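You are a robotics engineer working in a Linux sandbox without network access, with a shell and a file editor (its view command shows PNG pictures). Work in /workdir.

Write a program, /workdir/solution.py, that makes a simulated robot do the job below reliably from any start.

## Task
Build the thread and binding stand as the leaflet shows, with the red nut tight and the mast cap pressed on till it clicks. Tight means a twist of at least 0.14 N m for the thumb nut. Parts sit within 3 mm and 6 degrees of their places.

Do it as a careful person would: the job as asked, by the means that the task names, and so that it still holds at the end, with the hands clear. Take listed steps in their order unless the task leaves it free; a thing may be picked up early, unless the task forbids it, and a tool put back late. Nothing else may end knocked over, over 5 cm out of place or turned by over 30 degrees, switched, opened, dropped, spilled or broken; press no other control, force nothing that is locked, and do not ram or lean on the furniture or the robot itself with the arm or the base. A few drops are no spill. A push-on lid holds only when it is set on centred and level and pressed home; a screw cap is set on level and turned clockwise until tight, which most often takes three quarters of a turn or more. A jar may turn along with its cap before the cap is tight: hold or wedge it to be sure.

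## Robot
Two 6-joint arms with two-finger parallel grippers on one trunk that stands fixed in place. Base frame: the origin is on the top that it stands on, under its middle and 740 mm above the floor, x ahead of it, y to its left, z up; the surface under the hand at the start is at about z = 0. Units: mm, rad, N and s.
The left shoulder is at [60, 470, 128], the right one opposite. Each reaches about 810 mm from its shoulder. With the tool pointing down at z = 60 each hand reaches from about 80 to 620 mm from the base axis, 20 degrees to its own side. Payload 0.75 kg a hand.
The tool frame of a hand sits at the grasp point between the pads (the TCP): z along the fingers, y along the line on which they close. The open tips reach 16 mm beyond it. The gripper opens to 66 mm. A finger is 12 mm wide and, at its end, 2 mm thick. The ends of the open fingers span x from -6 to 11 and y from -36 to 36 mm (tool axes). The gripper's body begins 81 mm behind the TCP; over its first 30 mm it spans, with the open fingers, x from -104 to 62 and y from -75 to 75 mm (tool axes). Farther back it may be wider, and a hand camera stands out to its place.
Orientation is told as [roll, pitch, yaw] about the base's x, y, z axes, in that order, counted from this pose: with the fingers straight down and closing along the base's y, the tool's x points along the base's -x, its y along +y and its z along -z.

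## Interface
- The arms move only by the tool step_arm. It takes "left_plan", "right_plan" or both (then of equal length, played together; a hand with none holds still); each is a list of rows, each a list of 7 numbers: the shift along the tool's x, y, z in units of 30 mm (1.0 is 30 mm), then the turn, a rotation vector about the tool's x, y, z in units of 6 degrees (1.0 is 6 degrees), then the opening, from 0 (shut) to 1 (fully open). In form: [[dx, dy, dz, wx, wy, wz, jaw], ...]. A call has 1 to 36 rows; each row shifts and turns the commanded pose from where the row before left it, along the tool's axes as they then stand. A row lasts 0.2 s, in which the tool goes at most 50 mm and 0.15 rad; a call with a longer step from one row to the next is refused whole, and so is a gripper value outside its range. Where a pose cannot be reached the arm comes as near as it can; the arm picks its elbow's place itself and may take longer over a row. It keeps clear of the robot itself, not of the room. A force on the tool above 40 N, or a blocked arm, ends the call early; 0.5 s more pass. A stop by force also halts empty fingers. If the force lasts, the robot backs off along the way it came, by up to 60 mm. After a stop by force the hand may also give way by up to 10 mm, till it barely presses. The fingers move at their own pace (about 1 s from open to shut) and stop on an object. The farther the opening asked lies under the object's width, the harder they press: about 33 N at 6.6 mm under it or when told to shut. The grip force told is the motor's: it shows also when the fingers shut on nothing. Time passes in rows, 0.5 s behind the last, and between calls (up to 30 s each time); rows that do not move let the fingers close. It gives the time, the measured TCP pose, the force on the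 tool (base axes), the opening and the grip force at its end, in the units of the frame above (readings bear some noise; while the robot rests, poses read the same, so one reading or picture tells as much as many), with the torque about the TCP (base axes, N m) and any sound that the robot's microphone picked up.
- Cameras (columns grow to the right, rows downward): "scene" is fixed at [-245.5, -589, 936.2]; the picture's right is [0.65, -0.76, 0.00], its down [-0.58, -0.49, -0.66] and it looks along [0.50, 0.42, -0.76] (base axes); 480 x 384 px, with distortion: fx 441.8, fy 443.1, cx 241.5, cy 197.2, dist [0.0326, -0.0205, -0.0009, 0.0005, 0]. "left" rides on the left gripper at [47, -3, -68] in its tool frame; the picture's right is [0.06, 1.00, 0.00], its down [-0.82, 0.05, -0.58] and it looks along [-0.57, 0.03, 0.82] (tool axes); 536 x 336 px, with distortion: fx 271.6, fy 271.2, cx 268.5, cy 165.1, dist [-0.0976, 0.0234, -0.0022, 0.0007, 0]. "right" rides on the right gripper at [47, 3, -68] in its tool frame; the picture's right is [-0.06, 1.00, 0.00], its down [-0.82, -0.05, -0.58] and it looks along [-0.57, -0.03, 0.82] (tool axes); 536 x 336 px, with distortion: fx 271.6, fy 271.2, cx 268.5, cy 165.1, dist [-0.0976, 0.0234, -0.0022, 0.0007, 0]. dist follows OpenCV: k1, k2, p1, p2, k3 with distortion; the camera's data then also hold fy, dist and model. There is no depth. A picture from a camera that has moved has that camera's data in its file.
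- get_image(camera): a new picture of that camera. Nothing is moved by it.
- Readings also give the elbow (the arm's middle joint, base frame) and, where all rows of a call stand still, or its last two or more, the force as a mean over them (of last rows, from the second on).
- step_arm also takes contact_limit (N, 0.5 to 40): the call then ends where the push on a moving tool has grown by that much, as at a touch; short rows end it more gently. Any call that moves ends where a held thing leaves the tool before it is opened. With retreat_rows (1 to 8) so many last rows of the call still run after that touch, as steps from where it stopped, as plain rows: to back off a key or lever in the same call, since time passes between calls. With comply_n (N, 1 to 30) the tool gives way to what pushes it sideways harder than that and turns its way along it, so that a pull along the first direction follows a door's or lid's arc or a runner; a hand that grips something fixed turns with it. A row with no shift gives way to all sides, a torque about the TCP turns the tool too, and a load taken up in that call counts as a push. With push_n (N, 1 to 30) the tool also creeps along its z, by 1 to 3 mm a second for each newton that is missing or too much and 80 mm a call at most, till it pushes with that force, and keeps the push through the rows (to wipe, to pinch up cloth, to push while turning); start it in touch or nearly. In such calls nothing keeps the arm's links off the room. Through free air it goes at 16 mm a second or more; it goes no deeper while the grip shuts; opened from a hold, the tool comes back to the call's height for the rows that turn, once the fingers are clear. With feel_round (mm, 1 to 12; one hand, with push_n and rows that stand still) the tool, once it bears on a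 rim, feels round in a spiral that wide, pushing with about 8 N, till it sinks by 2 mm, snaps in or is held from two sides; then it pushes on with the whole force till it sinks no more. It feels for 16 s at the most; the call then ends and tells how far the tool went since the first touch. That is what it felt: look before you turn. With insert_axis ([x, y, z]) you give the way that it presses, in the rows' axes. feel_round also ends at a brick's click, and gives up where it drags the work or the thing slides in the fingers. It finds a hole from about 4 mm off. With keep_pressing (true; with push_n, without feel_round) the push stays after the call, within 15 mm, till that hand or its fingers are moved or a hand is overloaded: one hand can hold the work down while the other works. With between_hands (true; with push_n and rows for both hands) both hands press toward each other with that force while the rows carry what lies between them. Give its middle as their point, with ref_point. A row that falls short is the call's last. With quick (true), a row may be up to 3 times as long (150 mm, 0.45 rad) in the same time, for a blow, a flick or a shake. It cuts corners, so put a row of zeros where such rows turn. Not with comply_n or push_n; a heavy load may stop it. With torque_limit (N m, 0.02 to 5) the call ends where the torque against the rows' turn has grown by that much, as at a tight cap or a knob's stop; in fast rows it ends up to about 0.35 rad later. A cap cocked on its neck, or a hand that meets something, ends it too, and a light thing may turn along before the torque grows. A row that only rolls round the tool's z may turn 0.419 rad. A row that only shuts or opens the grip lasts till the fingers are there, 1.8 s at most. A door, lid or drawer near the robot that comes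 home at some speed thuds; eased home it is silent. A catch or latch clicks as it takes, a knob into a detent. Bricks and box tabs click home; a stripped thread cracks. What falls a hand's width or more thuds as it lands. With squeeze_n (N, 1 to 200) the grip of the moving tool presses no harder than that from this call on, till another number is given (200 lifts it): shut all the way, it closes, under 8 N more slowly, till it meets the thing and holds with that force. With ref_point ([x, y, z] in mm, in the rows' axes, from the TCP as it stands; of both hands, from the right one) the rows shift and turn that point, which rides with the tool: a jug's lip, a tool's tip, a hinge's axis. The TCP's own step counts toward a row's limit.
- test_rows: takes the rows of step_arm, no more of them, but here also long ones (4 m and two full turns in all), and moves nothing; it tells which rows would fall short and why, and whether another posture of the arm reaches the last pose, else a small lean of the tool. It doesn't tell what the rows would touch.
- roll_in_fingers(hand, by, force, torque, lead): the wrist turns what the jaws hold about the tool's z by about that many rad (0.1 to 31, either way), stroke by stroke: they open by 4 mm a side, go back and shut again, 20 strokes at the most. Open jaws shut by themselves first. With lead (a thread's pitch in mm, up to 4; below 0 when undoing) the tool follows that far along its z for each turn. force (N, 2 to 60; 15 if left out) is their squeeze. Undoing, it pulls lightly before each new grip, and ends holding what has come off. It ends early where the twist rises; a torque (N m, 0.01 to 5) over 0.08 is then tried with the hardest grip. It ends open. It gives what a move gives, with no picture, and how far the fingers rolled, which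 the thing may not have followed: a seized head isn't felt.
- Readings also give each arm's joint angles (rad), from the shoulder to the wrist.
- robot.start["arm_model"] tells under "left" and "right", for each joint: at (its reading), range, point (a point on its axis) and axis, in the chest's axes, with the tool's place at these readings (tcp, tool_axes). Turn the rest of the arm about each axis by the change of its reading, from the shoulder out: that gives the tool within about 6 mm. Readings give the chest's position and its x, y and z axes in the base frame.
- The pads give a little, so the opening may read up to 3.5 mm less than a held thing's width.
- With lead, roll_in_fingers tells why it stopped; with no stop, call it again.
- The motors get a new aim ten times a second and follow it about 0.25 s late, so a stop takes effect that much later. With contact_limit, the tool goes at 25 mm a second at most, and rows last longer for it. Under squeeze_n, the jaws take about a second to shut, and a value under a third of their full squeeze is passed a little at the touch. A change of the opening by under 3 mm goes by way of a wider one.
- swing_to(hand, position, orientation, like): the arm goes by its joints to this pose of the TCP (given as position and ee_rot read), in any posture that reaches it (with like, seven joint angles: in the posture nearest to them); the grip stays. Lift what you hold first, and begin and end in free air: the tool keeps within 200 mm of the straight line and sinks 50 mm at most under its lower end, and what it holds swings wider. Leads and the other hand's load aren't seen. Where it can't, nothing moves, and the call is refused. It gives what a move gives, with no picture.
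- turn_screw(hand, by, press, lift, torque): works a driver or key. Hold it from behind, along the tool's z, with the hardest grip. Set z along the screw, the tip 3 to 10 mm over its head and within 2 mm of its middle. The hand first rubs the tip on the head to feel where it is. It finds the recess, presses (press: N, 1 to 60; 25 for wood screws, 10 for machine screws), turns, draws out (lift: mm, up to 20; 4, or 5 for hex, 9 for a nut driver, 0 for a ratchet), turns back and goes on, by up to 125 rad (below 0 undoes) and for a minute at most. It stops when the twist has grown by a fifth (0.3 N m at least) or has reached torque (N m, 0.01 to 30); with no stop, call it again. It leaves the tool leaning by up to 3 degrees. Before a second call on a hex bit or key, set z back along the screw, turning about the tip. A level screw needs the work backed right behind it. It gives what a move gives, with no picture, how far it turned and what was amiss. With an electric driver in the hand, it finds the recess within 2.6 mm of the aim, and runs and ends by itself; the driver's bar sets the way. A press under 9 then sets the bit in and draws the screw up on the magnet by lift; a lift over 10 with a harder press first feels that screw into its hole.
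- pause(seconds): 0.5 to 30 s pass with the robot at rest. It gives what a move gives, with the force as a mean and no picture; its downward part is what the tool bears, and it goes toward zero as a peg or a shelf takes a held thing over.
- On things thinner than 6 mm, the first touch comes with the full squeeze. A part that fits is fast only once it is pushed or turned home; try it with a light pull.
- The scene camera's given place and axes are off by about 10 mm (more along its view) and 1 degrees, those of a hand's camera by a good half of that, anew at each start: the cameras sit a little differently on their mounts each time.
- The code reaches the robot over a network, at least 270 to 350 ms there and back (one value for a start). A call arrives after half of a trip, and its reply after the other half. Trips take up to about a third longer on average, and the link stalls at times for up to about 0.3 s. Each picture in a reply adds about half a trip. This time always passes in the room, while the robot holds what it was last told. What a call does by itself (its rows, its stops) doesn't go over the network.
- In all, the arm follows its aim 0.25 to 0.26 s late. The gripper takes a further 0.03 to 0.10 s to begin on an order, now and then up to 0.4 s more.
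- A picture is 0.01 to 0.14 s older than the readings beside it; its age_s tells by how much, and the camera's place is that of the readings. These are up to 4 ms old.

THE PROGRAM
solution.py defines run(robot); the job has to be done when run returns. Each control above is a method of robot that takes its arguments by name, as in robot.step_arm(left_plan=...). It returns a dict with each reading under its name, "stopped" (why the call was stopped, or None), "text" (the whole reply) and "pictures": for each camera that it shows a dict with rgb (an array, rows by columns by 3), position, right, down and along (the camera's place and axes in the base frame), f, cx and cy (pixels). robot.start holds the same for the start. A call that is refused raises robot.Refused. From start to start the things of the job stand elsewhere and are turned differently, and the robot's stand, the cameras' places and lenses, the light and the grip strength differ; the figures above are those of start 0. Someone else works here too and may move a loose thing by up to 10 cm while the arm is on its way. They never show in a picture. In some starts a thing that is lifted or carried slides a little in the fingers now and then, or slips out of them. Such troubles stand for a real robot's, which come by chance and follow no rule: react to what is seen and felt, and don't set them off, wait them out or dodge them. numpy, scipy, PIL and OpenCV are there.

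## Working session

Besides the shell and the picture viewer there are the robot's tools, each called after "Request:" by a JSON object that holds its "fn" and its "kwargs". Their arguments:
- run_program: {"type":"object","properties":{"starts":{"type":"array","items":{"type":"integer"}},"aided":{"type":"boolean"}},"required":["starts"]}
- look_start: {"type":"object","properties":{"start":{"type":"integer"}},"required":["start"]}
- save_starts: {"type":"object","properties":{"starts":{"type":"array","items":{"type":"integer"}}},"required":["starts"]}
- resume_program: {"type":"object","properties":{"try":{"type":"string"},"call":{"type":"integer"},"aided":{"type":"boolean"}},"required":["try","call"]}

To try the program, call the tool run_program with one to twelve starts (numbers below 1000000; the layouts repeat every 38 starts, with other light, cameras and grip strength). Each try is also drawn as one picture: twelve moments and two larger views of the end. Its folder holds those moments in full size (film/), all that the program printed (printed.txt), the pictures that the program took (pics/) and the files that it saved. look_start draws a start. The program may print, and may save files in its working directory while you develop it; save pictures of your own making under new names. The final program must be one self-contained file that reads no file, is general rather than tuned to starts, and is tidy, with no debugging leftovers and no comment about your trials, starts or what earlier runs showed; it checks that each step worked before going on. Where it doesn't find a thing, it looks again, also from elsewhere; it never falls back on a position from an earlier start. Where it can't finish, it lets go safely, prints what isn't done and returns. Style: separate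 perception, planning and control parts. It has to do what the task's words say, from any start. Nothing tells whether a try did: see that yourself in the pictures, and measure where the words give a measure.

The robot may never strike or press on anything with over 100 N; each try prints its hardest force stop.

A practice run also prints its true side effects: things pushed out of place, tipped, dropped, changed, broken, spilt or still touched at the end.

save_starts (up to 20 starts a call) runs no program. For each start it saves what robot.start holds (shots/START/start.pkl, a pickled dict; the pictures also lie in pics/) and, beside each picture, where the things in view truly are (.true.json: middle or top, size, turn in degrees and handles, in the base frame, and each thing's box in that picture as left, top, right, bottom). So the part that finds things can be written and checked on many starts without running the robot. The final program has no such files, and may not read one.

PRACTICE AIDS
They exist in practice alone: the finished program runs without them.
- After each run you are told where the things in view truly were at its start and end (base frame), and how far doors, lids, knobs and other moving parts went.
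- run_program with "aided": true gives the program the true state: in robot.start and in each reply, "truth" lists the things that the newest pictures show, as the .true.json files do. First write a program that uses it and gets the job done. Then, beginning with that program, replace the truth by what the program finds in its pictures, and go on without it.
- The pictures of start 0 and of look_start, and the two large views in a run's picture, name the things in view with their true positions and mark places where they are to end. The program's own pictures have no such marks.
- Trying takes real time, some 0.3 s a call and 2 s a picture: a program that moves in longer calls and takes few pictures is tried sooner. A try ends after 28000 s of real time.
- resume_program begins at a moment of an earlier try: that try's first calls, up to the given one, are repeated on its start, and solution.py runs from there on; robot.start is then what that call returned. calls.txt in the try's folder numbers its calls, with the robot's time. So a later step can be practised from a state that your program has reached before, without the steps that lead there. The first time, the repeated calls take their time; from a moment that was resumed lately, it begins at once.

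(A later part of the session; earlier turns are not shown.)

```bash
cd /workdir; cat src/10_basics.py src/50_space.py src/55_grips.py src/58_views.py
```

```text
import math
from collections import namedtuple
from contextlib import suppress
from copy import copy
from functools import lru_cache, reduce
from itertools import permutations

import cv2
import numpy as np
from scipy.sparse.csgraph import dijkstra
from scipy.spatial.distance import cdist
from scipy.spatial.transform import Rotation

# ======================================================================================
# Geometry and kinematics (mm and rad; poses are 4 x 4 matrices in the base frame)
# ======================================================================================

UP = np.array([0.0, 0.0, 1.0])
TOOL_DOWN = np.diag([-1.0, 1.0, -1.0])


def turn(vector):
    return cv2.Rodrigues(np.asarray(vector, float))[0]


def turn_vector(rotation):
    return Rotation.from_matrix(rotation).as_rotvec()


def about(axis, angle):
    """Rotation matrices about a coordinate axis (0, 1 or 2) for any array of angles."""
    angle = np.asarray(angle, float)
    i, j = (axis + 1) % 3, (axis + 2) % 3
    out = np.zeros(angle.shape + (3, 3))
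    out[..., axis, axis] = 1
    out[..., i, i] = out[..., j, j] = np.cos(angle)
    out[..., j, i] = np.sin(angle)
    out[..., i, j] = -out[..., j, i]
    return out


def pose(position=(0, 0, 0), rotation=np.eye(3)):
    position = np.asarray(position, float)
    out = np.zeros(np.broadcast_shapes(position.shape[:-1], rotation.shape[:-2]) + (4, 4))
    out[..., :3, :3], out[..., :3, 3], out[..., 3, 3] = rotation, position, 1
    return out


def inverse(frame):
    return np.linalg.inv(frame)


def shifted(frame, shift):
    out = frame.copy()
    out[..., :3, 3] += shift
    return out


def to_world(frame, points):
    return np.asarray(points, float) @ frame[:3, :3].T + frame[:3, 3]


def to_local(frame, points):
    return (points - frame[:3, 3]) @ frame[:3, :3]


def skew(v):
    return np.array([[0, -v[2], v[1]], [v[2], 0, -v[0]], [-v[1], v[0], 0]])


def norm(vectors):
    return np.linalg.norm(vectors, axis=-1)


def wrap(angle, period=2 * np.pi):
    return (angle + period / 2) % period - period / 2


def yaw_of(frame):
    return math.atan2(frame[1, 0] - frame[0, 1], frame[0, 0] + frame[1, 1])


def tilt_of(frame):
    return math.acos(np.clip(frame[2, 2], -1, 1))


def tool_rotation(heading, lean=0.0):
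    """Fingers down and closing across the heading; a positive lean points them forward."""
    return about(2, heading) @ about(1, -np.asarray(lean)) @ TOOL_DOWN


def blend(start, end, steps):
    """Poses along the straight line from start (left out) to end."""
    share = np.arange(1, steps + 1)[:, None] / steps
    vector = turn_vector(start[:3, :3].T @ end[:3, :3])
    return pose(start[:3, 3] + share * (end[:3, 3] - start[:3, 3]),
                start[:3, :3] @ Rotation.from_rotvec(share * vector).as_matrix())


def gap_between(start, end):
    """Distance and angle between two poses."""
    return norm(end[:3, 3] - start[:3, 3]), norm(turn_vector(start[:3, :3].T @ end[:3, :3]))


UPPER_ARM = np.array([59.55, 0.0, 300.0])
FOREARM = 300.0
HAND = 199.75
JOINT_LOW = np.array([-3.0, -1.75, 0.33, -2.9, 0.22, -2.95])
JOINT_HIGH = np.array([3.0, 1.17, 3.0, 2.9, 2.12, 2.95])
JOINT_AXES = (2, 1, 1, 2, 1, 2)


def link_frames(shoulder, joints):
    """Poses of the six links and of the TCP, for one posture or many."""
    joints = np.asarray(joints, float)
    offsets = (shoulder, (0, 0, 0), UPPER_ARM, (0, 0, FOREARM), (0, 0, 0), (0, 0, 0))
    frames = [np.eye(4)]
    for i, axis in enumerate(JOINT_AXES):
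        frames.append(frames[-1] @ pose(offsets[i], about(axis, joints[..., i])))
    frames.append(frames[-1] @ pose((0, 0, HAND)))
    return np.stack(frames[1:], axis=-3)


def forward(shoulder, joints):
    return link_frames(shoulder, joints)[..., 6, :, :]


def solve_joints(shoulder, tool):
    """Elbow-up joint angles for one tool pose or many; NaN where the arm is too short."""
    wrist = tool[..., :3, 3] - HAND * tool[..., :3, 2] - shoulder
    waist = np.arctan2(wrist[..., 1], wrist[..., 0])
    upper, crank = norm(UPPER_ARM), math.atan2(UPPER_ARM[0], UPPER_ARM[2])
    cosine = (norm(wrist) ** 2 - upper ** 2 - FOREARM ** 2) / (2 * upper * FOREARM)
    bend = np.arccos(np.where(np.abs(cosine) <= 1, cosine, np.nan))
    lift = (np.arctan2(norm(wrist[..., :2]), wrist[..., 2]) - crank
            - np.arctan2(FOREARM * np.sin(bend), upper + FOREARM * np.cos(bend)))
    rest = np.swapaxes(about(2, waist) @ about(1, lift + bend + crank), -1, -2) @ tool[..., :3, :3]
    return np.stack([waist, lift, bend + crank, np.arctan2(rest[..., 1, 2], rest[..., 0, 2]),
                     np.arccos(np.clip(rest[..., 2, 2], -1, 1)),
                     np.arctan2(rest[..., 2, 1], -rest[..., 2, 0])], axis=-1)


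def joint_room(joints):
    """How far postures stay inside the joint ranges; below zero outside or out of reach."""
    return np.nan_to_num(np.minimum(joints - JOINT_LOW, JOINT_HIGH - joints), nan=-1).min(axis=-1)


def joint_twists(frames):
    """Twist (shift of the origin, turn) of everything behind each joint, per rad: 6 x 6."""
    axes = np.array([frames[i, :3, axis] for i, axis in enumerate(JOINT_AXES)])
    return np.hstack([np.cross(frames[:6, :3, 3], axes), axes]).T


LINK_WEIGHTS = ((1, 7.85, (42, 0, 214)), (2, 3.14, (0, 0, 105)), (3, 4.02, (0, 0, -50)),
                (4, 1.18, (0, 0, 45)), (5, 6.38, (-12, 0, 85)))


def joint_loads(frames, push=0.0):
    """Torque on each joint, in N m, from the arm's weight and from the hand pushing down with so many N."""
    twists = joint_twists(frames)
    torques = np.zeros(6)
    for link, weight, centre in (*LINK_WEIGHTS, (6, -push, (0, 0, 20))):
        rise = twists[2] + np.cross(twists[3:].T, to_world(frames[link], centre))[:, 2]
        torques[:link + 1] -= 1e-3 * weight * rise[:link + 1]
    return torques


# ======================================================================================
# Planning 1: free room and routes
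# ======================================================================================

ROUTE_MARGIN, ARMS_APART = 20.0, 20.0


def backed(tool, distance):
    """The pose drawn back along the fingers."""
    return shifted(tool, -distance * tool[..., :3, 2])


def load_balls(shape, local):
    """Small balls over the surface of a held thing, in tool axes."""
    points = np.vstack([hull + share * (hull[::-1] - hull) * (0, 0, 1) for hull in shape.hulls
                        for share in np.linspace(0, 0.5, 1 + int(np.ptp(hull[:, 2]) / 30))])
    points = points[np.unique(np.floor(points / 12), axis=0, return_index=True)[1]]
    return np.c_[to_world(local, points), np.ones(len(points))]


class Space:
    """The room that one arm has. `load` is a held (shape, pose in the tool frame); `ignored` things may
    be touched; without `company` the other arm is taken to make way."""

    def __init__(self, world, side, opening, load=None, ignored=(), company=True):
        self.shoulder, self.walls, self.bumps = world.arms[side].shoulder, world.walls, world.bumps[side]
        self.tool_balls = np.vstack([HAND_BALLS, finger_balls(opening)] + ([load_balls(*load)] if load else []))
        self.solids = [(thing.shape, thing.pose) for thing in world.solid_things()
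                       if thing not in ignored and thing.parent is not world.arms[side]]
        self.solids += [(shape, frame) for shape, frame in world.fixtures]
        self.own_foot = world.fixtures[list(SHOULDERS).index(side)][1]
        self.other = world.arms[OTHER[side]].balls() if company else None

    def clearance(self, joints, floor=0.0, horizon=45.0):
        """The least gap in each posture, up to the horizon; the table counts as lying at z = floor."""
        centres, radii = arm_balls(link_frames(self.shoulder, joints), self.tool_balls)
        gaps = np.minimum.reduce([centres[..., 2] - floor, self.walls[0] - centres[..., 0], centres[..., 1] - self.walls[1]]) - radii
        radii = np.broadcast_to(radii, gaps.shape)
        for shape, frame in self.solids:
            local = to_local(frame, centres)
            near = (np.abs(local - shape.centre) - (shape.high - shape.centre)).max(axis=-1) < radii + horizon
            if frame is self.own_foot:
                near[:, :len(ARM_BALLS)] = False
            if near.any():
                gaps[near] = np.minimum(gaps[near], shape.distance(local[near]) - radii[near])
        if self.other:
            apart = cdist(centres.reshape(-1, 3), self.other.centres) - self.other.radii
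            gaps = np.minimum(gaps, apart.min(axis=1).reshape(gaps.shape) - radii - ARMS_APART)
        bumps = [self.sweep(bump, joints.reshape(-1, 6)) / 2 - 10 for bump in self.bumps]
        return np.min([np.minimum(gaps.min(axis=1), horizon), *bumps], axis=0)

    def postures(self, tools):
        """Joint angles for tool poses, and whether each is within the joints' ranges."""
        joints = solve_joints(self.shoulder, tools)
        return np.nan_to_num(joints), joint_room(joints) > 0

    @staticmethod
    def sweep(start, end):
        """How far the hand's corners travel between two postures, roughly."""
        return norm((end - start) * (450, 450, 400, 200, 220, 100))

    def is_clear(self, start, end, terminals):
        """Whether a joint move keeps the margin, which tapers off toward the route's tight terminals."""
        joints = np.linspace(start, end, 2 + int(self.sweep(start, end) / 14))
        wanted = np.min([np.minimum(ROUTE_MARGIN, gap - 2 + 0.15 * np.maximum(self.sweep(posture, joints) - 50, 0))
                         for posture, gap in terminals], axis=0)
        return all((self.clearance(joints[part]) >= wanted[part]).all() for part in (slice(2, None, 4), slice(None)))

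    def route(self, start, goal):
        """Postures to pass on a short free way, or None: a roadmap that is checked as it is searched."""
        nodes, known = np.array([start, goal]), {}
        terminals = list(zip(nodes, self.clearance(nodes)))
        exits = [shifted(backed(tool, back), rise * UP) for tool in forward(self.shoulder, nodes)
                 for back, rise in ((0, 30), (0, 70), (35, 0), (75, 0), (30, 40))]
        joints, valid = self.postures(np.array(exits))
        tucked = [(end[0], lift, bend, 0, 1.7, end[5]) for end in nodes for lift, bend in ((-0.15, 1.45), (0.15, 0.95))]
        nodes, random = np.vstack([nodes, joints[valid], tucked]), np.random.default_rng(0)
        for count in (0, 80, 300):
            shares = np.clip(random.uniform(-0.3, 1.3, (count, 1)), 0, 1)
            tools = forward(self.shoulder, start + shares * (goal - start))
            inward = (self.shoulder - tools[:, :3, 3]) * (1, 1, 0)
            scale = random.uniform(0.15, 1, (count, 1))
            shifts = random.uniform(0, 240, (count, 1)) * UP + random.uniform(0, 0.5, (count, 1)) * inward
            joints, valid = self.postures(shifted(tools, scale * (shifts + random.normal(0, (110, 110, 40), (count, 3)))))
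            joints = joints[valid]
            nodes = np.vstack([nodes, joints[self.clearance(joints) > ROUTE_MARGIN + 4]]) if valid.any() else nodes
            lengths = self.sweep(nodes[:, None], nodes) + 30
            for edge, clear in known.items():
                lengths[edge] = lengths[edge[::-1]] = lengths[edge] * clear
            for _ in range(100 + count):
                before = dijkstra(lengths, indices=1, return_predecessors=True)[1]
                if before[0] < 0:
                    break
                chain = [0]
                while chain[-1] != 1:
                    chain.append(before[chain[-1]])
                for edge in zip(chain, chain[1:]):
                    if edge not in known:
                        known[edge] = self.is_clear(*nodes[list(edge)], terminals)
                    if not known[edge]:
                        lengths[edge] = lengths[edge[::-1]] = 0
                        break
                else:
                    return nodes[chain[1:]]
        return None


# ======================================================================================
# Planning 2: the leaflet's steps, and how and with which hand to take each part
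# ======================================================================================

# A part goes on the upright axis at y along the base. Heights are those of its underside: it can
# catch at the gates and ends at its seat. The slack is how far off the axis it still slips in.
Step = namedtuple("Step", "kind y gates seat slack")
PIN_YS, PIN_TOP = (OUTER_PIN_Y, INNER_PIN_Y), BASE_TOP + PIN_LENGTH
MAST_TOP = BASE_TOP + MAST_LENGTH
STEPS = (*(Step("pin", y, (PIN_SOCKET_TOP,), BASE_TOP, 1.0) for y in PIN_YS),
         *(Step("plate", y, (PIN_TOP,), PIN_SOCKET_TOP, 1.0) for y in PIN_YS),
         *(Step("foam", y, (PIN_TOP, 47.8), 35.8, 1.2) for y in PIN_YS),
         *(Step("holder", y, (PIN_TOP,), 47.8, 1.0) for y in PIN_YS),
         Step("blue cone", OUTER_PIN_Y, (PIN_TOP, 89), 44.8, 1.2), Step("yellow cone", INNER_PIN_Y, (PIN_TOP, 89), 44.8, 1.2),
         Step("felt", STUD_Y, (STUD_TOP, SHAFT_TOP), BOSS_TOP, 1.2), Step("disc", STUD_Y, (STUD_TOP, SHAFT_TOP), 31.4, 1.2),
         Step("roll", STUD_Y, (STUD_TOP, 46.3), 35.3, 1.6), Step("disc", STUD_Y, (STUD_TOP, SHAFT_TOP), 56.9, 1.2),
         Step("collar", STUD_Y, (STUD_TOP, SHAFT_TOP), 72, 1.2), Step("nut", STUD_Y, (STUD_TOP,), 92.3, 1.0),
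         Step("mast", MAST_Y, (MAST_SOCKET_TOP,), BASE_TOP, 1.0),
         Step("guide", MAST_Y, (MAST_TOP,), BASE_TOP + MAST_SHOULDER, 1.0), Step("cap", MAST_Y, (MAST_TOP,), 253, 1.0))

# width between the fingers, heights of the fingertips on the part, usable leans (degrees)
Grip = namedtuple("Grip", "width heights leans")
LEANS = (0, 10, 20, 30, 40, -15, -30)
GRIPS = {
    "pin": Grip(8, (40, 50, 60), (0, 15, 30, 40, 50, -15, -25)),
    "plate": Grip(21.8, (5.5,), LEANS), "foam": Grip(57.8, (2,), LEANS), "holder": Grip(28, (16,), LEANS),
    "blue cone": Grip(52, (85,), (*LEANS, 50)), "yellow cone": Grip(52, (85,), (*LEANS, 50)),
    "felt": Grip(40, (2,), LEANS), "disc": Grip(35.8, (6.5,), LEANS), "roll": Grip(28.5, (12.5,), (0, 10, 20, -15)),
    "collar": Grip(24, (4,), LEANS), "nut": Grip(31.6, (5,), LEANS),
    "mast": Grip(12, (170, 190, 210), (0, 10, 20, 30, 40, 50, -15)),
    "guide": Grip(19.6, (3,), (*LEANS, 50)), "cap": Grip(17.6, (4,), (*LEANS, 50))}
SYMMETRY = {"mast": 4, "guide": 2}          # all other parts are round
LYING, LYING_LEANS = math.radians(55), (45, -45, 60, -60, 75, -75)
HOVER, OVERHEAD = 55.0, 22.0
ROLL_WALL, ROLL_CANT = 33.75, math.radians(8)
Carry = namedtuple("Carry", "merit side thing grip")


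def spins(kind):
    """The turns about its own axis that leave a part looking the same."""
    count = SYMMETRY.get(kind, 24)
    return pose(rotation=about(2, np.arange(count) * 2 * np.pi / count))


def jaw_opening(kind):
    return min(GRIPS[kind].width + 16, FULL_OPENING)


def leaving_opening(kind):
    return min(GRIPS[kind].width + (5 if kind == "roll" else 10), FULL_OPENING)


def grip_poses(kind, lying):
    """(cost, pose of the tool in the part's frame) for the ways to hold a part, apart from their spins.
    The roll is pinched by its wall, with the hand canted away from the stud that will pass through it.
    A part that lies on its side is taken aslant, with the fingertips past its axis."""
    balls = HAND_BALLS + (0, 0, 0, 5)
    if lying:
        balls = np.vstack([balls, finger_balls(GRIPS[kind].width + 12)])
    for rank, height in enumerate(GRIPS[kind].heights):
        for lean in np.radians(LYING_LEANS if lying else GRIPS[kind].leans):
            for side in (-1, 1) if kind == "roll" else (0,):
                rotation = about(0, -side * ROLL_CANT) @ tool_rotation(np.pi / 2 * (kind == "guide"), lean)
                tips = np.array([0, side * ROLL_WALL, height + 5 * abs(math.sin(lean))]) + 3 * lying * rotation[:, 2]
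                grip = pose(tips - rotation @ (PAD * (kind != "nut" or lying, 1, 1)), rotation)
                if (SHAPES[kind].distance(to_world(grip, balls[:, :3])) > balls[:, 3]).all():
                    yield 1.5 * abs(lean) + (lean < 0) + 0.3 * rank, grip


def station_merit(space, tools, rise, reserve=1.0):
    """How well each tool pose can be reached along the fingers and from above; -inf if it cannot.
    Plans keep a reserve of room, which may be used up when they are carried out."""
    stages = np.stack([tools, backed(tools, HOVER / 2), backed(tools, HOVER),
                       shifted(tools, rise / 2 * UP), shifted(tools, rise * UP)])
    joints = solve_joints(space.shoulder, stages)
    room, merit = joint_room(joints).min(axis=0), np.full(len(tools), -np.inf)
    over_table = tools[:, 2, :3] @ space.tool_balls[:, :3].T + tools[:, 2, 3:] - 1.3 * space.tool_balls[:, 3]
    valid = (room > 0.01 + 0.04 * reserve) & (over_table.min(axis=1) > 2 * reserve - 5)
    if valid.any():
        gaps = space.clearance(joints[:, valid].reshape(-1, 6), floor=-30).reshape(len(stages), -1).min(axis=0)
        twist = np.abs(joints[0, valid, 5]) + 2 * np.abs(joints[0, valid, 3])
        merit[valid] = np.where(gaps > 2.5 * reserve, -8 / np.maximum(gaps, 1) - 0.15 / room[valid] - 0.15 * twist, -np.inf)
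    return merit


def lift_of(thing):
    """How far a part must rise to come free."""
    return {"rack": 50.0, "seat": 0.0}.get(thing.place, 25.0)


def working_room(world, side, thing, slim=False):
    """The room round a hand that works on a thing, with the fingers opened for taking or (slim) for leaving."""
    opening = leaving_opening(thing.kind) - 5 if slim else jaw_opening(thing.kind)
    return Space(world, side, opening, ignored=[thing], company=False)


def best_setting(space, kind, grip, target, drop, reserve=1.0):
    """(merit, tool pose) for setting a part that is held by this grip on the target from `drop` above it."""
    tools = target @ spins(kind) @ grip
    merit = station_merit(space, shifted(tools, 3 * UP), drop, reserve)
    return merit.max(), tools[merit.argmax()]


def plan_carry(world, thing, start, target, drop):
    """The best way for one hand to take a part at the start pose and set it on the target, or None.
    The nut goes onto its stud in an upright hand, which can then turn it."""
    options, upright = [], thing.kind == "nut" and target[2, 3] > BASE_TOP
    for side in SHOULDERS:
        taking_room, leaving_room = working_room(world, side, thing), working_room(world, side, thing, slim=True)
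        for cost, grip in grip_poses(thing.kind, tilt_of(start) > LYING):
            setting = best_setting(leaving_room, thing.kind, grip, target, drop)[0]
            if np.isfinite(setting) and not (upright and grip[2, 2] > -0.999):
                grips = spins(thing.kind) @ grip
                taking = station_merit(taking_room, start @ grips, lift_of(thing))
                options.append(Carry(taking.max() + setting - cost, side, thing, grips[taking.argmax()]))
    return max((option for option in options if np.isfinite(option.merit)), key=lambda option: option.merit, default=None)


def free_spots(world, thing):
    """Poses on the table with room for a part and the fingers round it, the roomy ones near the middle first."""
    spots = np.stack(np.meshgrid(np.arange(110, 560, 20.0), np.arange(-400, 401, 20.0), [5.0]), axis=-1).reshape(-1, 3)
    solids = [(other.shape, other.pose) for other in world.solid_things() if other is not thing] + world.fixtures
    room = np.min([shape.distance(to_local(frame, spots)) for shape, frame in solids], axis=0) - thing.shape.high[:2].max()
    room[np.min([norm(spots - frame[:3, 3]) - shape.high[0] for shape, frame in world.fixtures], axis=0) < 125] = 0
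    merit = np.minimum(room, 45) - 0.1 * np.abs(spots[:, 1]) - 0.03 * spots[:, 0]
    chosen = []
    for spot in spots[room > 12][np.argsort(-merit[room > 12])] * (1, 1, 0):
        if all(norm(spot - other) > 55 for other in chosen):
            chosen.append(spot)
    return [pose(spot, about(2, yaw)) for spot in chosen[:14] for yaw in (np.arange(4) * np.pi / 4 if thing.kind == "guide" else [0])]


def plan_relay(world, thing, target, drop):
    """(carry, pose on the table) that brings a part to where it can be taken for the target, or None."""
    options = []
    for spot in free_spots(world, thing):
        onward = plan_carry(world, thing, spot, target, drop)
        first = onward and plan_carry(world, thing, thing.pose, spot, OVERHEAD)
        if first:
            options.append((first.merit + onward.merit, first, spot))
        if len(options) == 4:
            break
    return max(options, key=lambda option: option[0])[1:] if options else None


class HoleBelief:
    """Where a fit truly lies, relative to where the pictures put it; every miss rules some of it out."""

    PITCH, SCATTER = 0.25, 0.6

    def __init__(self, slack):
        self.slack = slack
        self.grid = np.stack(np.meshgrid(*[np.arange(-20, 21) * self.PITCH] * 2), axis=-1)
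        self.chance = np.exp(-0.5 * (norm(self.grid) / 0.6) ** 2) + 0.03 * np.exp(-0.5 * (norm(self.grid) / 1.6) ** 2)

    def missed_at(self, offset):
        self.chance *= 1 - 0.85 / (1 + np.exp((norm(self.grid - offset) - 0.9 * self.slack) / 0.15))

    def best(self):
        caught = cv2.GaussianBlur(self.chance, (0, 0), math.hypot(self.SCATTER, self.slack / 2) / self.PITCH)
        return self.grid.reshape(-1, 2)[caught.argmax()]


# ======================================================================================
# Planning 3: where to look from
# ======================================================================================

CAMERA_LEAN, OFF_AXIS = math.radians(35), math.radians(12)
SIDE_VIEW = {"dips": (18, 28, 40, 52), "distances": (150, 185, 230, 290, 370)}
TOP_VIEW = {"dips": (58, 68, 80), "distances": (270, 330, 400)}


def vantages(world, side, points, subjects, dips, distances, avoid=(), keep_off=()):
    """Tool poses, best first, from which a hand's camera sees the points past everything but the subjects.
    Sight lines along the directions in `avoid` add little and rank low; `keep_off` are poses
    that the other hand must stay free to take."""
    heading, dip, distance = (grid.ravel() for grid in np.meshgrid(np.radians(np.arange(0, 360, 15)), np.radians(dips), distances))
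    sights = np.c_[np.cos(dip) * np.cos(heading), np.cos(dip) * np.sin(heading), -np.sin(dip)]
    eyes = points.mean(axis=0) - sights * distance[:, None]
    rotations = tool_rotation(heading, np.pi / 2 - dip + OFF_AXIS - CAMERA_LEAN)
    tools = pose(eyes - rotations @ world.arms[side].mount[:3, 3], rotations)
    space = Space(world, side, FULL_OPENING)
    other = world.arms[OTHER[side]]
    standing = space.other
    space.other = other.balls([other.joints, *(solve_joints(other.shoulder, tool) for tool in keep_off)])
    joints = solve_joints(space.shoulder, tools)
    valid = np.flatnonzero(joint_room(joints) > 0.08)
    valid = valid[space.clearance(joints[valid]) > ROUTE_MARGIN + 4] if len(valid) else valid
    merit = -distance / 120 - dip - 0.15 * (np.abs(joints[:, 5]) + 2 * np.abs(joints[:, 3]))
    for direction in avoid:
        likeness = sights @ direction / np.cos(dip)
        merit -= 2 * likeness ** 2 + 0.6 * likeness * (not subjects)
    blockers = [(thing.shape, thing.pose) for thing in world.solid_things() if thing not in subjects]
    blockers += [*world.fixtures, (standing, np.eye(4))]
    clutter = [(shape, frame) for shape, frame in blockers[:-1] if subjects and shape.high[2] > 60]
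    valid, ranked = valid[np.argsort(-merit[valid])], []
    for i in valid[:60]:
        hidden = np.any([shape.hides(to_local(frame, points), to_local(frame, eyes[i]), margin=-0.5)
                         for shape, frame in blockers], axis=0)
        backed_by = np.any([0 * hidden] + [shape.hides(to_local(frame, points), to_local(frame, eyes[i]), -8, (-3.0, 0.0))
                                           for shape, frame in clutter], axis=0)
        ranked.append((merit[i] - 5 * hidden.mean() - 1.2 * backed_by.mean(), tools[i]))
        if merit[i] <= max(option[0] for option in ranked):
            break
    return [tool for _, tool in sorted(ranked, key=lambda option: -option[0])]
```

```bash
cd /workdir; cat src/85_skills.py
```

```text
# ======================================================================================
# Control 3: taking, carrying and letting go
# ======================================================================================

def holding_pose(hand, frame):
    """The tool pose that gives the held part this pose, with the least spin."""
    thing = hand.held
    spin = yaw_of(inverse(frame) @ thing.pose)
    if thing.kind in SYMMETRY:
        spin -= wrap(spin, 2 * np.pi / SYMMETRY[thing.kind])
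    return frame @ pose(rotation=about(2, spin)) @ inverse(thing.local)


def sinking_drag(hand):
    """The upthrust that the joints' friction feigns, read after a free descent."""
    return np.clip(hand.upthrust, 2, 9)


def sink(hand, depths, upthrust):
    """Goes on down to each depth in turn; False as soon as the hand meets that much upthrust."""
    start = hand.goal
    for depth in depths:
        hand.slide(shifted(start, -depth * UP), 6, free=False, onward=True)
        if hand.upthrust > upthrust:
            return False
    return True


def body_allows(hand, thing, grip):
    """Whether the robot, which keeps well off its own body, lets the hand take a part by this grip."""
    if min(norm(thing.position - frame[:3, 3]) for _, frame in hand.world.fixtures) > 260:
        return True
    rest(hand)
    tool = thing.pose @ grip
    nudged = [shifted(tool, (x, y, -3)) for x in (-4, 4) for y in (-4, 4)]
    if hand.may_reach([shifted(backed(tool, HOVER), 70 * UP), backed(tool, HOVER), *nudged], jaw_opening(thing.kind)):
        return True
    hand.world.bumps[hand.side].append(solve_joints(hand.model.shoulder, tool))
    return False


def settle(hand, tool, leeway):
    """Slides onto a pose, and again from a little way back if the joints stuck and left the hand off it."""
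    for attempt in range(4):
        if (np.abs(to_local(tool, hand.pose[:3, 3])) < np.add(leeway, 0.3 * max(attempt - 1, 0))).all():
            break
        if attempt:
            hand.slide(backed(tool, 16), 8)
        hand.slide(tool, 5)


def take(hand, thing, grip):
    """Grips a part where the camera confirms it, and lifts it free."""
    world, lift = hand.world, lift_of(thing)
    hand.jaw = jaw_opening(thing.kind) / FULL_OPENING
    hand.travel(backed(thing.pose @ grip, HOVER))
    seen = hand.look(thing, thing.parent)
    if thing in seen or thing.parent in seen:
        if not np.isfinite(station_merit(working_room(world, hand.side, thing), (thing.pose @ grip)[None], lift, 0)[0]):
            raise Setback(f"there is no room to take the {thing.kind} that way")
        hand.slide(backed(thing.pose @ grip, 20))
        hand.look(thing)
    if thing not in world.things or (thing not in seen and thing.parent not in seen):
        full_rack = thing.place == "rack" and len(world.all("pin", "rack")) == COUNTS["pin"]
        world.forget(thing.parent if full_rack else thing)
        raise Setback(f"the {thing.kind} is not where it was")
    settle(hand, thing.pose @ grip, (1.5, 2.0, 5.0) if thing.kind in POLES and thing.parent else (2.0, 3.0, 1.8))
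    hand.set_jaws(0)
    world.grasp(thing, hand.model, grip)
    hand.held = thing
    hand.check_hold()
    if lift:
        hand.slide(shifted(hand.pose, lift * UP), 8, free=False)
        hand.check_hold()
    hand.look()


def bring_over(hand, target, drop):
    """Carries the held part to `drop` above a target pose; returns the tool pose at the target."""
    thing = hand.held
    merit, tool = best_setting(working_room(hand.world, hand.side, thing, slim=True), thing.kind, inverse(thing.local), target, drop, 0)
    if not np.isfinite(merit):
        raise NoWay(f"the {thing.kind} cannot be set down there as it is held")
    hand.travel(shifted(tool, drop * UP))
    hand.check_hold()
    hand.look()
    return tool


def let_go(hand, kind):
    """Opens the fingers and draws the hand back."""
    hand.held = None
    hand.set_jaws(leaving_opening(kind))
    hand.slide(backed(hand.pose, HOVER), 10, free=False)


def set_on_table(hand, spot):
    thing = hand.held
    bring_over(hand, spot, OVERHEAD)
    hand.slide(holding_pose(hand, shifted(spot, 4 * UP)), 5)
    sink(hand, np.arange(3, 14, 1.6), sinking_drag(hand) + 3)
    thing.hang(None, pose(thing.position * (1, 1, 0), about(2, yaw_of(thing.pose))), resting(thing.kind, 2))
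    thing.place = "table"
    let_go(hand, thing.kind)
    hand.look(thing)


# ======================================================================================
# Control 4: fitting a part onto the stand
# ======================================================================================

class Seat:
    """The upright axis that a step's part goes onto: that of a socket, the stud, or the pole that stands there."""

    def __init__(self, world, step):
        self.step, self.base = step, world.all("base", "stand")[0]
        self.stack = [thing for thing in world.things if thing.parent is self.base
                      and thing.place == "stand" and abs(thing.local[1, 3] - step.y) < 10]
        self.pole = next((thing for thing in self.stack if thing.kind in POLES), None)
        self.axis = self.pole or next(thing for thing in self.stack if thing.kind in dict(FITTINGS))

    def at(self, height):
        return self.axis.pose @ pose((0, 0, height - BASE_TOP))

    def offset(self, thing):
        """Where a part's underside is: off the axis (x, y) and its height."""
        return to_local(self.at(0), thing.position)

    def carries(self, thing):
        """Whether a part is past the first gate."""
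        offset = self.offset(thing)
        return norm(offset[:2]) < 15 and offset[2] < self.step.gates[0] - 2

    @property
    def drop(self):
        return self.step.gates[0] - self.step.seat + OVERHEAD


class Fitting:
    """One hand threads its part onto a seat while the other hand's camera watches from the side."""

    PLAY, SIDES = 0.3, 1            # how far off the axis the part may come to lie; views that its check needs

    def __init__(self, hand, watcher, seat):
        self.hand, self.watcher, self.seat, self.step = hand, watcher, seat, seat.step
        self.world, self.thing = hand.world, hand.held
        self.sights, self.stations, self.drag = [], [], 5.0
        self.home, self.expected, self.fast = self.step.seat, self.step.seat, True

    @property
    def height(self):
        return self.seat.offset(self.thing)[2]

    def watch_from_new_side(self):
        """Moves the watcher to where it sees the seat from a direction not used lately."""
        heights = np.linspace(max(self.step.seat + 5, self.step.gates[0] - 60), self.step.gates[0] + 20, 6)
        points = to_world(self.seat.at(0), heights[:, None] * UP)
        subjects = [self.thing, self.seat.base, *self.seat.stack]
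        self.watcher.jaw = 1.0
        if self.watcher.go_to_one_of(vantages(self.world, self.watcher.side, points, subjects,
                                              avoid=self.sights[-2:], keep_off=self.stations, **SIDE_VIEW)):
            sight = (points[0] - self.watcher.model.camera.position) * (1, 1, 0)
            self.sights.append(sight / norm(sight))
        return self.observe()

    def observe(self):
        self.world.disturb(self.seat.base, self.seat.pole)
        return self.watcher.look(self.seat.axis)

    def measure_afresh(self):
        """Doubts what the pictures have told so far, and looks from two more sides."""
        self.seat.base.shake(self.seat.at(0), [1.5, 1.5, 0, 0, 0, 0.003])
        self.seat.axis.shake(self.seat.at(BASE_TOP), [0.2, 0.2, 0, 0, 0, 0] + bool(self.seat.pole) * np.array([0, 0, 0, 0.008, 0.008, 0]))
        self.thing.shake(self.hand.pose @ pose(PAD), [1, 1, 1, 0.01, 0.02, 0.01])
        for _ in range(2):
            self.watch_from_new_side()

    def pose_at(self, height, offset=(0, 0)):
        return holding_pose(self.hand, self.seat.at(height) @ pose((*offset, 0)))

    def line_up(self):
        """Holds the part over the seat and measures both from two sides."""
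        tool = self.hand.pose
        if not self.seat.carries(self.thing):
            tool = bring_over(self.hand, self.seat.at(self.step.seat), self.seat.drop)
            self.hand.slide(self.pose_at(self.step.gates[0] + 14), 6)
        self.stations = [tool, backed(tool, HOVER)]
        seen = set()
        for views in range(1, 5):
            seen.update(self.watch_from_new_side())
            note('lined', self.seat.offset(self.thing) - (0, 0, self.step.gates[0]), (inverse(self.seat.at(0)) @ self.thing.pose)[:2, 2] * 57, len(seen.intersection(self.seat.stack)))
            if views > 1 and seen.intersection(self.seat.stack):
                return
        if self.step is STEPS[0]:
            self.world.forget(self.seat.base)
        raise Setback("the stand is not where it was")

    def hover_at(self, height, offset, run_up, free):
        """Comes down to a height with a run-up, again if the joints stuck and left the part off its aim."""
        for attempt in range(3 if free else 1):
            if attempt or self.height < height + run_up - 4:
                self.hand.slide(self.pose_at(height + run_up, offset), 7, free=False)
            self.hand.slide(self.pose_at(height, offset), 4, free)
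            self.drag = sinking_drag(self.hand) if free else self.drag
            miss = self.seat.offset(self.thing) - (*offset, height)
            if norm(miss[:2]) < self.step.slack + 0.2 * attempt and abs(miss[2]) < 2:
                break

    def lower(self, end):
        """Lowers the part, in short steps wherever it may catch, till something bears it or it is past the end."""
        top, first = self.height, self.step.gates[0]
        if top > first - 3:
            if not sink(self.hand, top - first + np.arange(0.5, 6, 1.6), self.drag + 3):
                return
        top = height = self.height
        depths = []
        while height > end:
            height -= np.clip(min(abs(height - mark) for mark in (*self.step.gates[1:], self.step.seat) if mark < height + 9) - 1, 2.5, 14)
            depths.append(top - height)
        sink(self.hand, depths, self.drag + 4.5)

    def is_down(self):
        """Whether the part may be let go. The roll falls the last bit, since a finger is in its bore."""
        return self.height < self.step.seat + (7.5 if self.step.kind == "roll" else 2.5)

    def thread(self):
        """Pecks lightly wherever the part catches, till it is down on its seat."""
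        step = self.step
        beliefs = {gate: HoleBelief(step.slack) for gate in step.gates}
        catch = step.gates[0]
        for attempt in range(30):
            outside = catch == step.gates[0]
            self.hover_at(catch + 2.5, beliefs[catch].best() if catch in beliefs else (0, 0), 12 if outside else 6, outside)
            self.lower(step.seat + 6 if step.kind == "roll" else step.seat - 7)
            self.hand.check_hold()
            self.observe()
            note('down', step.kind, self.seat.offset(self.thing), (inverse(self.seat.at(0)) @ self.thing.pose)[:2, 2] * 57, self.hand.upthrust)
            if self.is_down():
                return
            catch = next((gate for gate in step.gates if abs(self.height - gate) < 3), min(self.height, step.gates[0]))
            if catch in beliefs:
                beliefs[catch].missed_at(self.seat.offset(self.thing)[:2])
            if attempt % 6 == 3:
                self.hand.slide(self.pose_at(catch + (14 if catch == step.gates[0] else 6)), 7, free=False)
                self.measure_afresh()
                beliefs = {gate: HoleBelief(step.slack) for gate in step.gates}
        raise Setback(f"the {step.kind} does not slip on")

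    def fasten(self):
        """Most parts hold by their weight."""

    def leave(self):
        """Lets go, and takes the part to lie on its seat."""
        kind, seat = self.step.kind, self.seat
        spin = yaw_of(inverse(seat.base.pose) @ self.thing.pose)
        spin = wrap(spin, 2 * np.pi / SYMMETRY[kind]) if kind in SYMMETRY else 0.0
        local = pose(to_local(seat.base.pose, seat.at(self.expected)[:3, 3]), about(2, spin))
        self.world.forget(self.thing)
        self.thing = self.world.add(kind, seat.base, local, [self.PLAY, self.PLAY, 0.2 if kind in POLES else 1.0, 0.012, 0.012, 0.03], "seat")
        let_go(self.hand, kind)

    def check(self):
        """Raises a setback unless the watcher sees the part in its place."""
        thing, self.stations = self.thing, []
        seen = int(bool(self.sights) and thing in self.observe())
        for _ in range(3):
            if not (seen and self.is_home()):
                thing.shake(thing.pose, [0.3, 0.3, 2.0, 0.02, 0.02, 0.03])
            if seen < self.SIDES or not self.is_home():
                seen += thing in self.watch_from_new_side()
        note('placed', thing.kind, seen, self.fast, self.seat.offset(thing), thing.local[:2, 2] * 57)
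        if not seen:
            self.world.forget(thing)
            raise Setback(f"the {thing.kind} is not on the stand")
        if not (self.fast and self.is_home()):
            raise Setback(f"the {thing.kind} is not home")
        thing.place = "stand"

    def is_home(self):
        miss = self.seat.offset(self.thing) - self.home * UP
        return norm(miss[:2]) < 2.0 and norm(miss) < 2.8 and tilt_of(self.thing.pose) < math.radians(5)

    def carry_out(self):
        self.hand.sounds = ""
        try:
            self.line_up()
            if not self.is_down():
                self.thread()
            self.fasten()
        except Dropped:
            if norm(self.seat.offset(self.thing)[:2]) > 15:
                raise
        self.leave()
        self.check()


class Centring(Fitting):
    """Sets a cone, which has play round its holder, down once more and right in the middle."""

    PLAY, SIDES = 1.5, 2

    def fasten(self):
        self.hover_at(self.step.seat + 2, (0, 0), 14, True)
        note('centred', self.seat.offset(self.thing), (inverse(self.seat.at(0)) @ self.thing.pose)[:2, 2] * 57)


class Screwing(Fitting):
    """Turns the nut down its thread, stroke by stroke, till the wrist feels it tight."""

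    LEAD, TRAVEL, TORQUE, SWING = 1.25, 7.2, 0.25, 2.6

    def __init__(self, hand, watcher, seat):
        super().__init__(hand, watcher, seat)
        self.home, self.fast = self.step.seat - self.TRAVEL, False

    def regrip(self):
        """Winds the open fingers back, and shuts them on the nut where it now is."""
        hand = self.hand
        hand.twist(-self.SWING)
        tool = self.seat.at(self.expected + 4 + PAD[2]) @ pose(rotation=TOOL_DOWN)
        settle(hand, tool @ pose(rotation=about(2, yaw_of(inverse(tool) @ hand.pose))), (1.5, 1.5, 2.5))
        hand.set_jaws(0)

    def stroke(self):
        """Turns forward, slowly where the nut may be about to bear; False if the torque stops it."""
        hand = self.hand
        brisk = min(hand.posture[5] + (self.expected - self.home - 1.3) * 2 * np.pi / self.LEAD, self.SWING)
        free = brisk < hand.posture[5] + 0.4 or hand.twist(brisk, torque_limit=self.TORQUE)
        return free and (brisk == self.SWING or hand.twist(self.SWING, 0.08, torque_limit=self.TORQUE))

    def proves_tight(self):
        """Leans on the nut in small steps till the wrist reads the full torque at rest, twice running."""
        readings = [0.0]
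        while len(readings) < 9 and min(readings[-2:]) < self.TORQUE:
            self.hand.twist(self.hand.posture[5] + (0.04 if readings[-1] < self.TORQUE else 0.005))
            readings.append(self.hand.torque)
        note('proof', readings)
        return min(readings[-2:]) >= self.TORQUE

    def fasten(self):
        hand = self.hand
        rest(self.watcher)
        self.sights, self.expected = [], self.height
        for _ in range(14):
            hand.check_hold()
            start = hand.model.joints[5]
            free = self.stroke()
            self.fast = not free and self.proves_tight()
            self.expected = max(self.home, self.expected - (hand.model.joints[5] - start) * self.LEAD / (2 * np.pi))
            note('stroke', start, hand.model.joints[5], self.expected, to_local(self.seat.at(0), hand.pose[:3, 3]), hand.model.opening)
            hand.set_jaws(leaving_opening("nut"))
            if not free:
                hand.resync()
            if self.fast:
                break
            self.regrip()


class Capping(Fitting):
    """Presses the cap straight down, harder and harder, till it clicks."""

    def __init__(self, hand, watcher, seat):
        super().__init__(hand, watcher, seat)
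        self.fast = False

    def fasten(self):
        for force in range(6, 40, 3):
            self.fast = any(sound in self.hand.sounds for sound in ("snap", "click"))
            note('press', force - 3, self.fast, self.hand.reply[self.hand.side + '_ft_force'], self.seat.offset(self.thing))
            if self.fast or self.hand.upthrust > 33:
                break
            self.hand.press(force)
        self.hand.press(0)
```

```bash
cd /workdir; cat src/70_control.py src/80_survey.py
```

```text
# ======================================================================================
# Control 1: moving a hand along true poses, against the joints' sag and friction
# ======================================================================================

class Setback(Exception):
    """A step did not work as planned."""


class NoWay(Setback):
    """A pose cannot be reached; nothing has moved."""


class Dropped(Setback):
    """The fingers hold nothing."""


class Lost(Exception):
    """A thing is nowhere on the table; trying again will not help."""


SAG = np.array([0, 3.0, 2.6, 20, 10, 0]) * 1e-3              # rad per N m of weight
DRAG = np.array([2.7, 1.0, 7.0, 3.0, 3.5, 3.5]) * 1e-3      # rad that a moving joint trails
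DRAG_PER_LOAD = np.array([0, 2.0, 0, 0, 0, 0]) * 1e-3
FELL_SHORT = 12.0
ROW_SHIFT, ROW_TURN, MOST_ROWS = 30.0, math.radians(6), 36


def row_between(start, end, jaw):
    step = inverse(start) @ end
    return [*(step[:3, 3] / ROW_SHIFT).tolist(), *(turn_vector(step[:3, :3]) / ROW_TURN).tolist(), jaw]


class Hand:
    """One arm. `command` is the pose that the robot was last told, `held` the thing in the fingers."""

    def __init__(self, robot, world, side):
        self.robot, self.world, self.side, self.model = robot, world, side, world.arms[side]
        self.command = tool_reading(robot.start, side)
        self.jaw, self.held, self.reply, self.sounds = 1.0, None, robot.start, ""
        self.sense, self.bias, self.posture = np.zeros(6), np.zeros(6), self.model.joints

    @property
    def pose(self):
        return self.model.pose

    @property
    def goal(self):
        """The true pose that the last move aimed at."""
        return forward(self.model.shoulder, self.posture)

    @property
    def upthrust(self):
        """The upward force that the motors report; on the way down, friction accounts for some of it."""
        return self.reply[self.side + "_ft_force"][2]

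    @property
    def torque(self):
        """The torque that the motors report against turning clockwise, seen from above."""
        return self.reply[self.side + "_ft_torque"][2]

    def take_in(self, reply):
        self.reply, self.sounds = reply, self.sounds + str(reply.get("heard") or "")
        for side, model in self.world.arms.items():
            if side + "_position" in reply:
                model.read(tool_reading(reply, side))
                model.opening, model.angles = reply[side + "_opening"], reply[side + "_joint angles"]
        return reply

    def aim_for(self, joints, push=0.0):
        """The command that brings the joints, moving as `sense` says, to a true posture."""
        load = self.model.torques(joints, push)
        trail = SAG * load - self.sense * (DRAG + DRAG_PER_LOAD * np.abs(load)) + self.bias
        return forward(SHOULDERS[self.side], joints - self.model.errors(load) - trail)

    def rows_to(self, aim):
        shift, angle = gap_between(self.command, aim)
        stages = [self.command, *blend(self.command, aim, 1 + int(max(shift / 48, angle / 0.145)))]
        self.command = aim
        return [row_between(start, end, self.jaw) for start, end in zip(stages, stages[1:])]

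    def rows_along(self, postures, onward=False):
        rows, last, self.posture = [], self.posture if onward else self.model.joints, postures[-1]
        for joints in postures:
            self.sense, last = np.clip(self.sense + (joints - last) / 0.002, -1, 1), joints
            rows += self.rows_to(self.aim_for(joints))
        return rows

    def still(self, count):
        return [[0.0] * 6 + [self.jaw]] * count

    def play(self, rows, **options):
        """Plays rows; False if the robot ended them early."""
        for first in range(0, len(rows), MOST_ROWS):
            try:
                self.take_in(self.robot.step_arm(**{self.side + "_plan": rows[first:first + MOST_ROWS]}, **options))
            except self.robot.Refused as refusal:
                self.resync()
                raise Setback(f"a move of the {self.side} hand was refused: {refusal}") from refusal
            if self.reply["stopped"]:
                return False
        return True

    def resync(self):
        """Gives the robot an absolute command again after it has changed the command by itself."""
        self.sense[:], self.posture = 0, self.model.joints
        for rise in (0, 15, 40, 80):
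            self.command = shifted(self.aim_for(self.model.joints), rise * UP)
            angles = Rotation.from_matrix(self.command[:3, :3] @ TOOL_DOWN).as_euler("xyz")
            with suppress(self.robot.Refused):
                return self.take_in(self.robot.swing_to(hand=self.side, position=self.command[:3, 3].tolist(),
                                                        orientation=angles.tolist(), like=list(self.model.angles)))
        self.command = tool_reading(self.reply, self.side)

    def between(self, waypoints, stride=34.0):
        """Postures a row apart along joint moves through the waypoints."""
        postures = [self.model.joints]
        for end in waypoints:
            tools = forward(self.model.shoulder, np.linspace(postures[-1], end, 9))
            shift, angle = 8 * np.max([gap_between(*pair) for pair in zip(tools, tools[1:])], axis=0)
            count = 2 + int(max(shift / stride, angle / 0.12))
            share = np.linspace(0, 1, count + 1)[1:, None]
            postures += list(postures[-1] + (share - np.sin(2 * np.pi * share) / 4 / count) * (end - postures[-1]))
            postures.append(end)
        return postures[1:-1]

    def follow(self, postures, free=True, onward=False):
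        """Moves through true postures. A move through free air teaches how far the joints trail."""
        start = self.model.joints
        played = self.play(self.rows_along(postures, onward))
        if not played or (free and norm(self.pose[:3, 3] - self.goal[:3, 3]) > FELL_SHORT):
            reason = self.reply["stopped"] or "held back"
            self.resync()
            if self.held and "left the tool" in reason:
                self.lose()
            if free:
                self.back_out(np.array([start, *postures]))
            raise Setback(f"the {self.side} hand was {reason}")
        if free:
            miss = np.clip(self.model.joints - postures[-1], -0.02, 0.02)
            self.bias += np.where(np.abs(postures[-1] - start) > 0.004, 0.5, 0.2) * miss

    def back_out(self, postures):
        """Marks where a move was held up as a place to avoid, and goes back a little the way it came."""
        reached = Space.sweep(self.model.joints, postures).argmin()
        self.world.bumps[self.side].append(postures[min(reached + 1, len(postures) - 1)])
        self.play(self.rows_along(postures[reached::-1][:6]))
        self.resync()

    def lose(self):
        thing, self.held = self.held, None
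        self.world.forget(thing)
        raise Dropped(f"the {thing.kind} is not in the fingers")

    def check_hold(self):
        if self.model.opening < 0.6 * GRIPS[self.held.kind].width - 1.5:
            self.lose()

    def space(self, **options):
        load = (self.held.shape, self.held.local) if self.held else None
        return Space(self.world, self.side, self.model.opening, load, **options)

    def travel(self, tool):
        """Goes round all obstacles to a pose."""
        space = self.space()
        goal, valid = space.postures(tool)
        waypoints = space.route(self.model.joints, goal) if valid else None
        if waypoints is None:
            raise NoWay(f"the {self.side} hand finds no free way")
        self.follow(self.between(waypoints))

    def slide(self, tool, stride=12.0, free=True, onward=False):
        """Goes straight to a pose, from where the hand is or (onward) from the last move's goal."""
        start = self.goal if onward else self.pose
        shift, angle = gap_between(start, tool)
        joints = solve_joints(self.model.shoulder, blend(start, tool, 2 + int(max(shift / stride, angle / 0.08))))
        if not np.isfinite(joints).all():
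            raise NoWay(f"the {self.side} hand cannot reach there")
        self.follow(joints, free, onward)

    def may_reach(self, tools, opening):
        """Asks the robot, without moving, whether it would let the hand take these poses in turn."""
        postures = solve_joints(self.model.shoulder, np.array(tools))
        if not np.isfinite(postures).all():
            return False
        aims = [self.command, *map(self.aim_for, [*np.linspace(self.model.joints, postures[0], 5)[1:], *postures[1:]])]
        rows = [row_between(start, end, opening / FULL_OPENING) for start, end in zip(aims, aims[1:])]
        with suppress(self.robot.Refused):
            return "fall short" not in self.robot.test_rows(**{self.side + "_plan": rows})["text"]
        return True

    def press(self, force):
        """Bears straight down where the hand stands, by commanding as much more as the joints give."""
        self.posture = self.model.joints
        if not self.play(self.rows_to(self.aim_for(self.posture, force)) + self.still(1)):
            self.resync()

    def twist(self, wrist, pace=0.4, **options):
        """Turns the last joint alone to an angle, by `pace` rad a row; False if the robot ended that early."""
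        angle = wrist - self.posture[5]
        count = 1 + int(abs(angle) / pace)
        played = self.play([[0, 0, 0, 0, 0, angle / count / ROW_TURN, self.jaw]] * count, **options)
        self.command = self.command @ pose(rotation=about(2, angle))
        self.posture = np.r_[self.posture[:5], wrist if played else self.model.joints[5]]
        return played

    def set_jaws(self, opening, **options):
        self.jaw = float(np.clip(opening / FULL_OPENING, 0, 1))
        self.play(self.still(1), **options)

    def picture(self):
        data = self.robot.get_image(camera=self.side)["pictures"][self.side]
        return Picture(self.side, data, self.model.opening, self.world.arms[OTHER[self.side]].balls())

    def look(self, *subjects):
        """Takes a picture and updates the world; returns the things measured in it."""
        return self.world.absorb(self.picture(), subjects)

    def go_to_one_of(self, tools):
        """Travels to the first of these poses to which there is a way; False if there is none."""
        for tool in tools[:3]:
            with suppress(NoWay):
                self.travel(tool)
                return True
        return False


def move_together(hands, waypoints):
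    """Plays joint moves of both hands at once."""
    plans = [hand.rows_along(hand.between([goal])) for hand, goal in zip(hands, waypoints)]
    length = max(len(rows) for rows in plans)
    plans = [rows + hand.still(length - len(rows)) for hand, rows in zip(hands, plans)]
    for first in range(0, length, MOST_ROWS):
        reply = hands[0].take_in(hands[0].robot.step_arm(
            **{hand.side + "_plan": rows[first:first + MOST_ROWS] for hand, rows in zip(hands, plans)}))
        if reply["stopped"]:
            for hand in hands:
                hand.resync()
            break


# ======================================================================================
# Control 2: looking round
# ======================================================================================

# heading toward the robot's middle (degrees), distance from the shoulder, height, lean, further yaw (degrees)
SURVEY_VIEWS = ((55, 300, 320, -0.2, 0), (55, 290, 300, 0, 45), (55, 290, 300, -0.1, -45), (60, 310, 270, -0.35, 0),
                (100, 222, 310, -0.36, 0), (65, 212, 310, -0.38, 0), (25, 200, 310, -0.38, 0), (3, 220, 320, -0.2, 30),
                (12, 220, 320, -0.2, -40), (35, 290, 320, -0.2, -40), (35, 350, 320, 0.2, -40), (55, 330, 320, 0.1, 0))
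SURVEY_JAWS = (1, 1, 1, 1, 1, 1, 0.6, 1, 1, 1, 0.25, 1)
REST_VIEW = (10, 230, 300, -0.2, 0)


def view_pose(side, heading, distance, height, lean, yaw):
    inward = -np.sign(SHOULDERS[side][1])
    heading, yaw = inward * math.radians(heading), inward * math.radians(yaw)
    spot = SHOULDERS[side][:2] + distance * np.array([math.cos(heading), math.sin(heading)])
    return pose((*spot, height), tool_rotation(heading + yaw, lean))


def rest(hand):
    """Takes the hand out of the other's way, and renews its command there."""
    tool = view_pose(hand.side, *REST_VIEW)
    if gap_between(hand.pose, tool)[0] > 30:
        hand.travel(tool)
        hand.resync()


def leave_start(hand):
    """Backs the hand toward its shoulder and up, clear of whatever stands near it."""
    outward = (hand.pose[:3, 3] - hand.model.shoulder) * (1, 1, 0)
    distance = norm(outward)
    tool = shifted(hand.pose, -outward / distance * max(15, distance - 450))
    tool[2, 3] = max(tool[2, 3], 285)
    hand.slide(tool, 30, free=False)
    hand.slide(pose(hand.model.shoulder * (1, 1, 0) + outward / distance * 280 + 320 * UP,
                    tool_rotation(math.atan2(outward[1], outward[0]), -0.1)), 30, free=False)
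    hand.resync()


def survey(world, hands):
    """Looks at the table from high up with both hands, and finds the things and the arms' errors."""
    pictures = []
    for hand in hands:
        leave_start(hand)
    for view, jaw in zip(SURVEY_VIEWS, SURVEY_JAWS):
        for hand in hands:
            hand.jaw = jaw
        move_together(hands, [solve_joints(SHOULDERS[hand.side], view_pose(hand.side, *view)) for hand in hands])
        pictures += [hand.picture() for hand in hands]
    for first in (0, 1):
        for jaw in sorted(set(SURVEY_JAWS), reverse=True):
            world.calibrate_fingers([picture for picture, used in zip(pictures[first::2], SURVEY_JAWS) if used == jaw])
    for find, least in ((world.find_leaflet, 1.2), (world.find_rack, 2.2), (world.find_walls, 0)):
        for picture in pictures:
            world.absorb(picture)
        for picture in pictures:
            world.aim(picture)
        find(pictures)
        world.things = [thing for thing in world.things if thing.evidence > least or thing.kind not in COLOURS]
```

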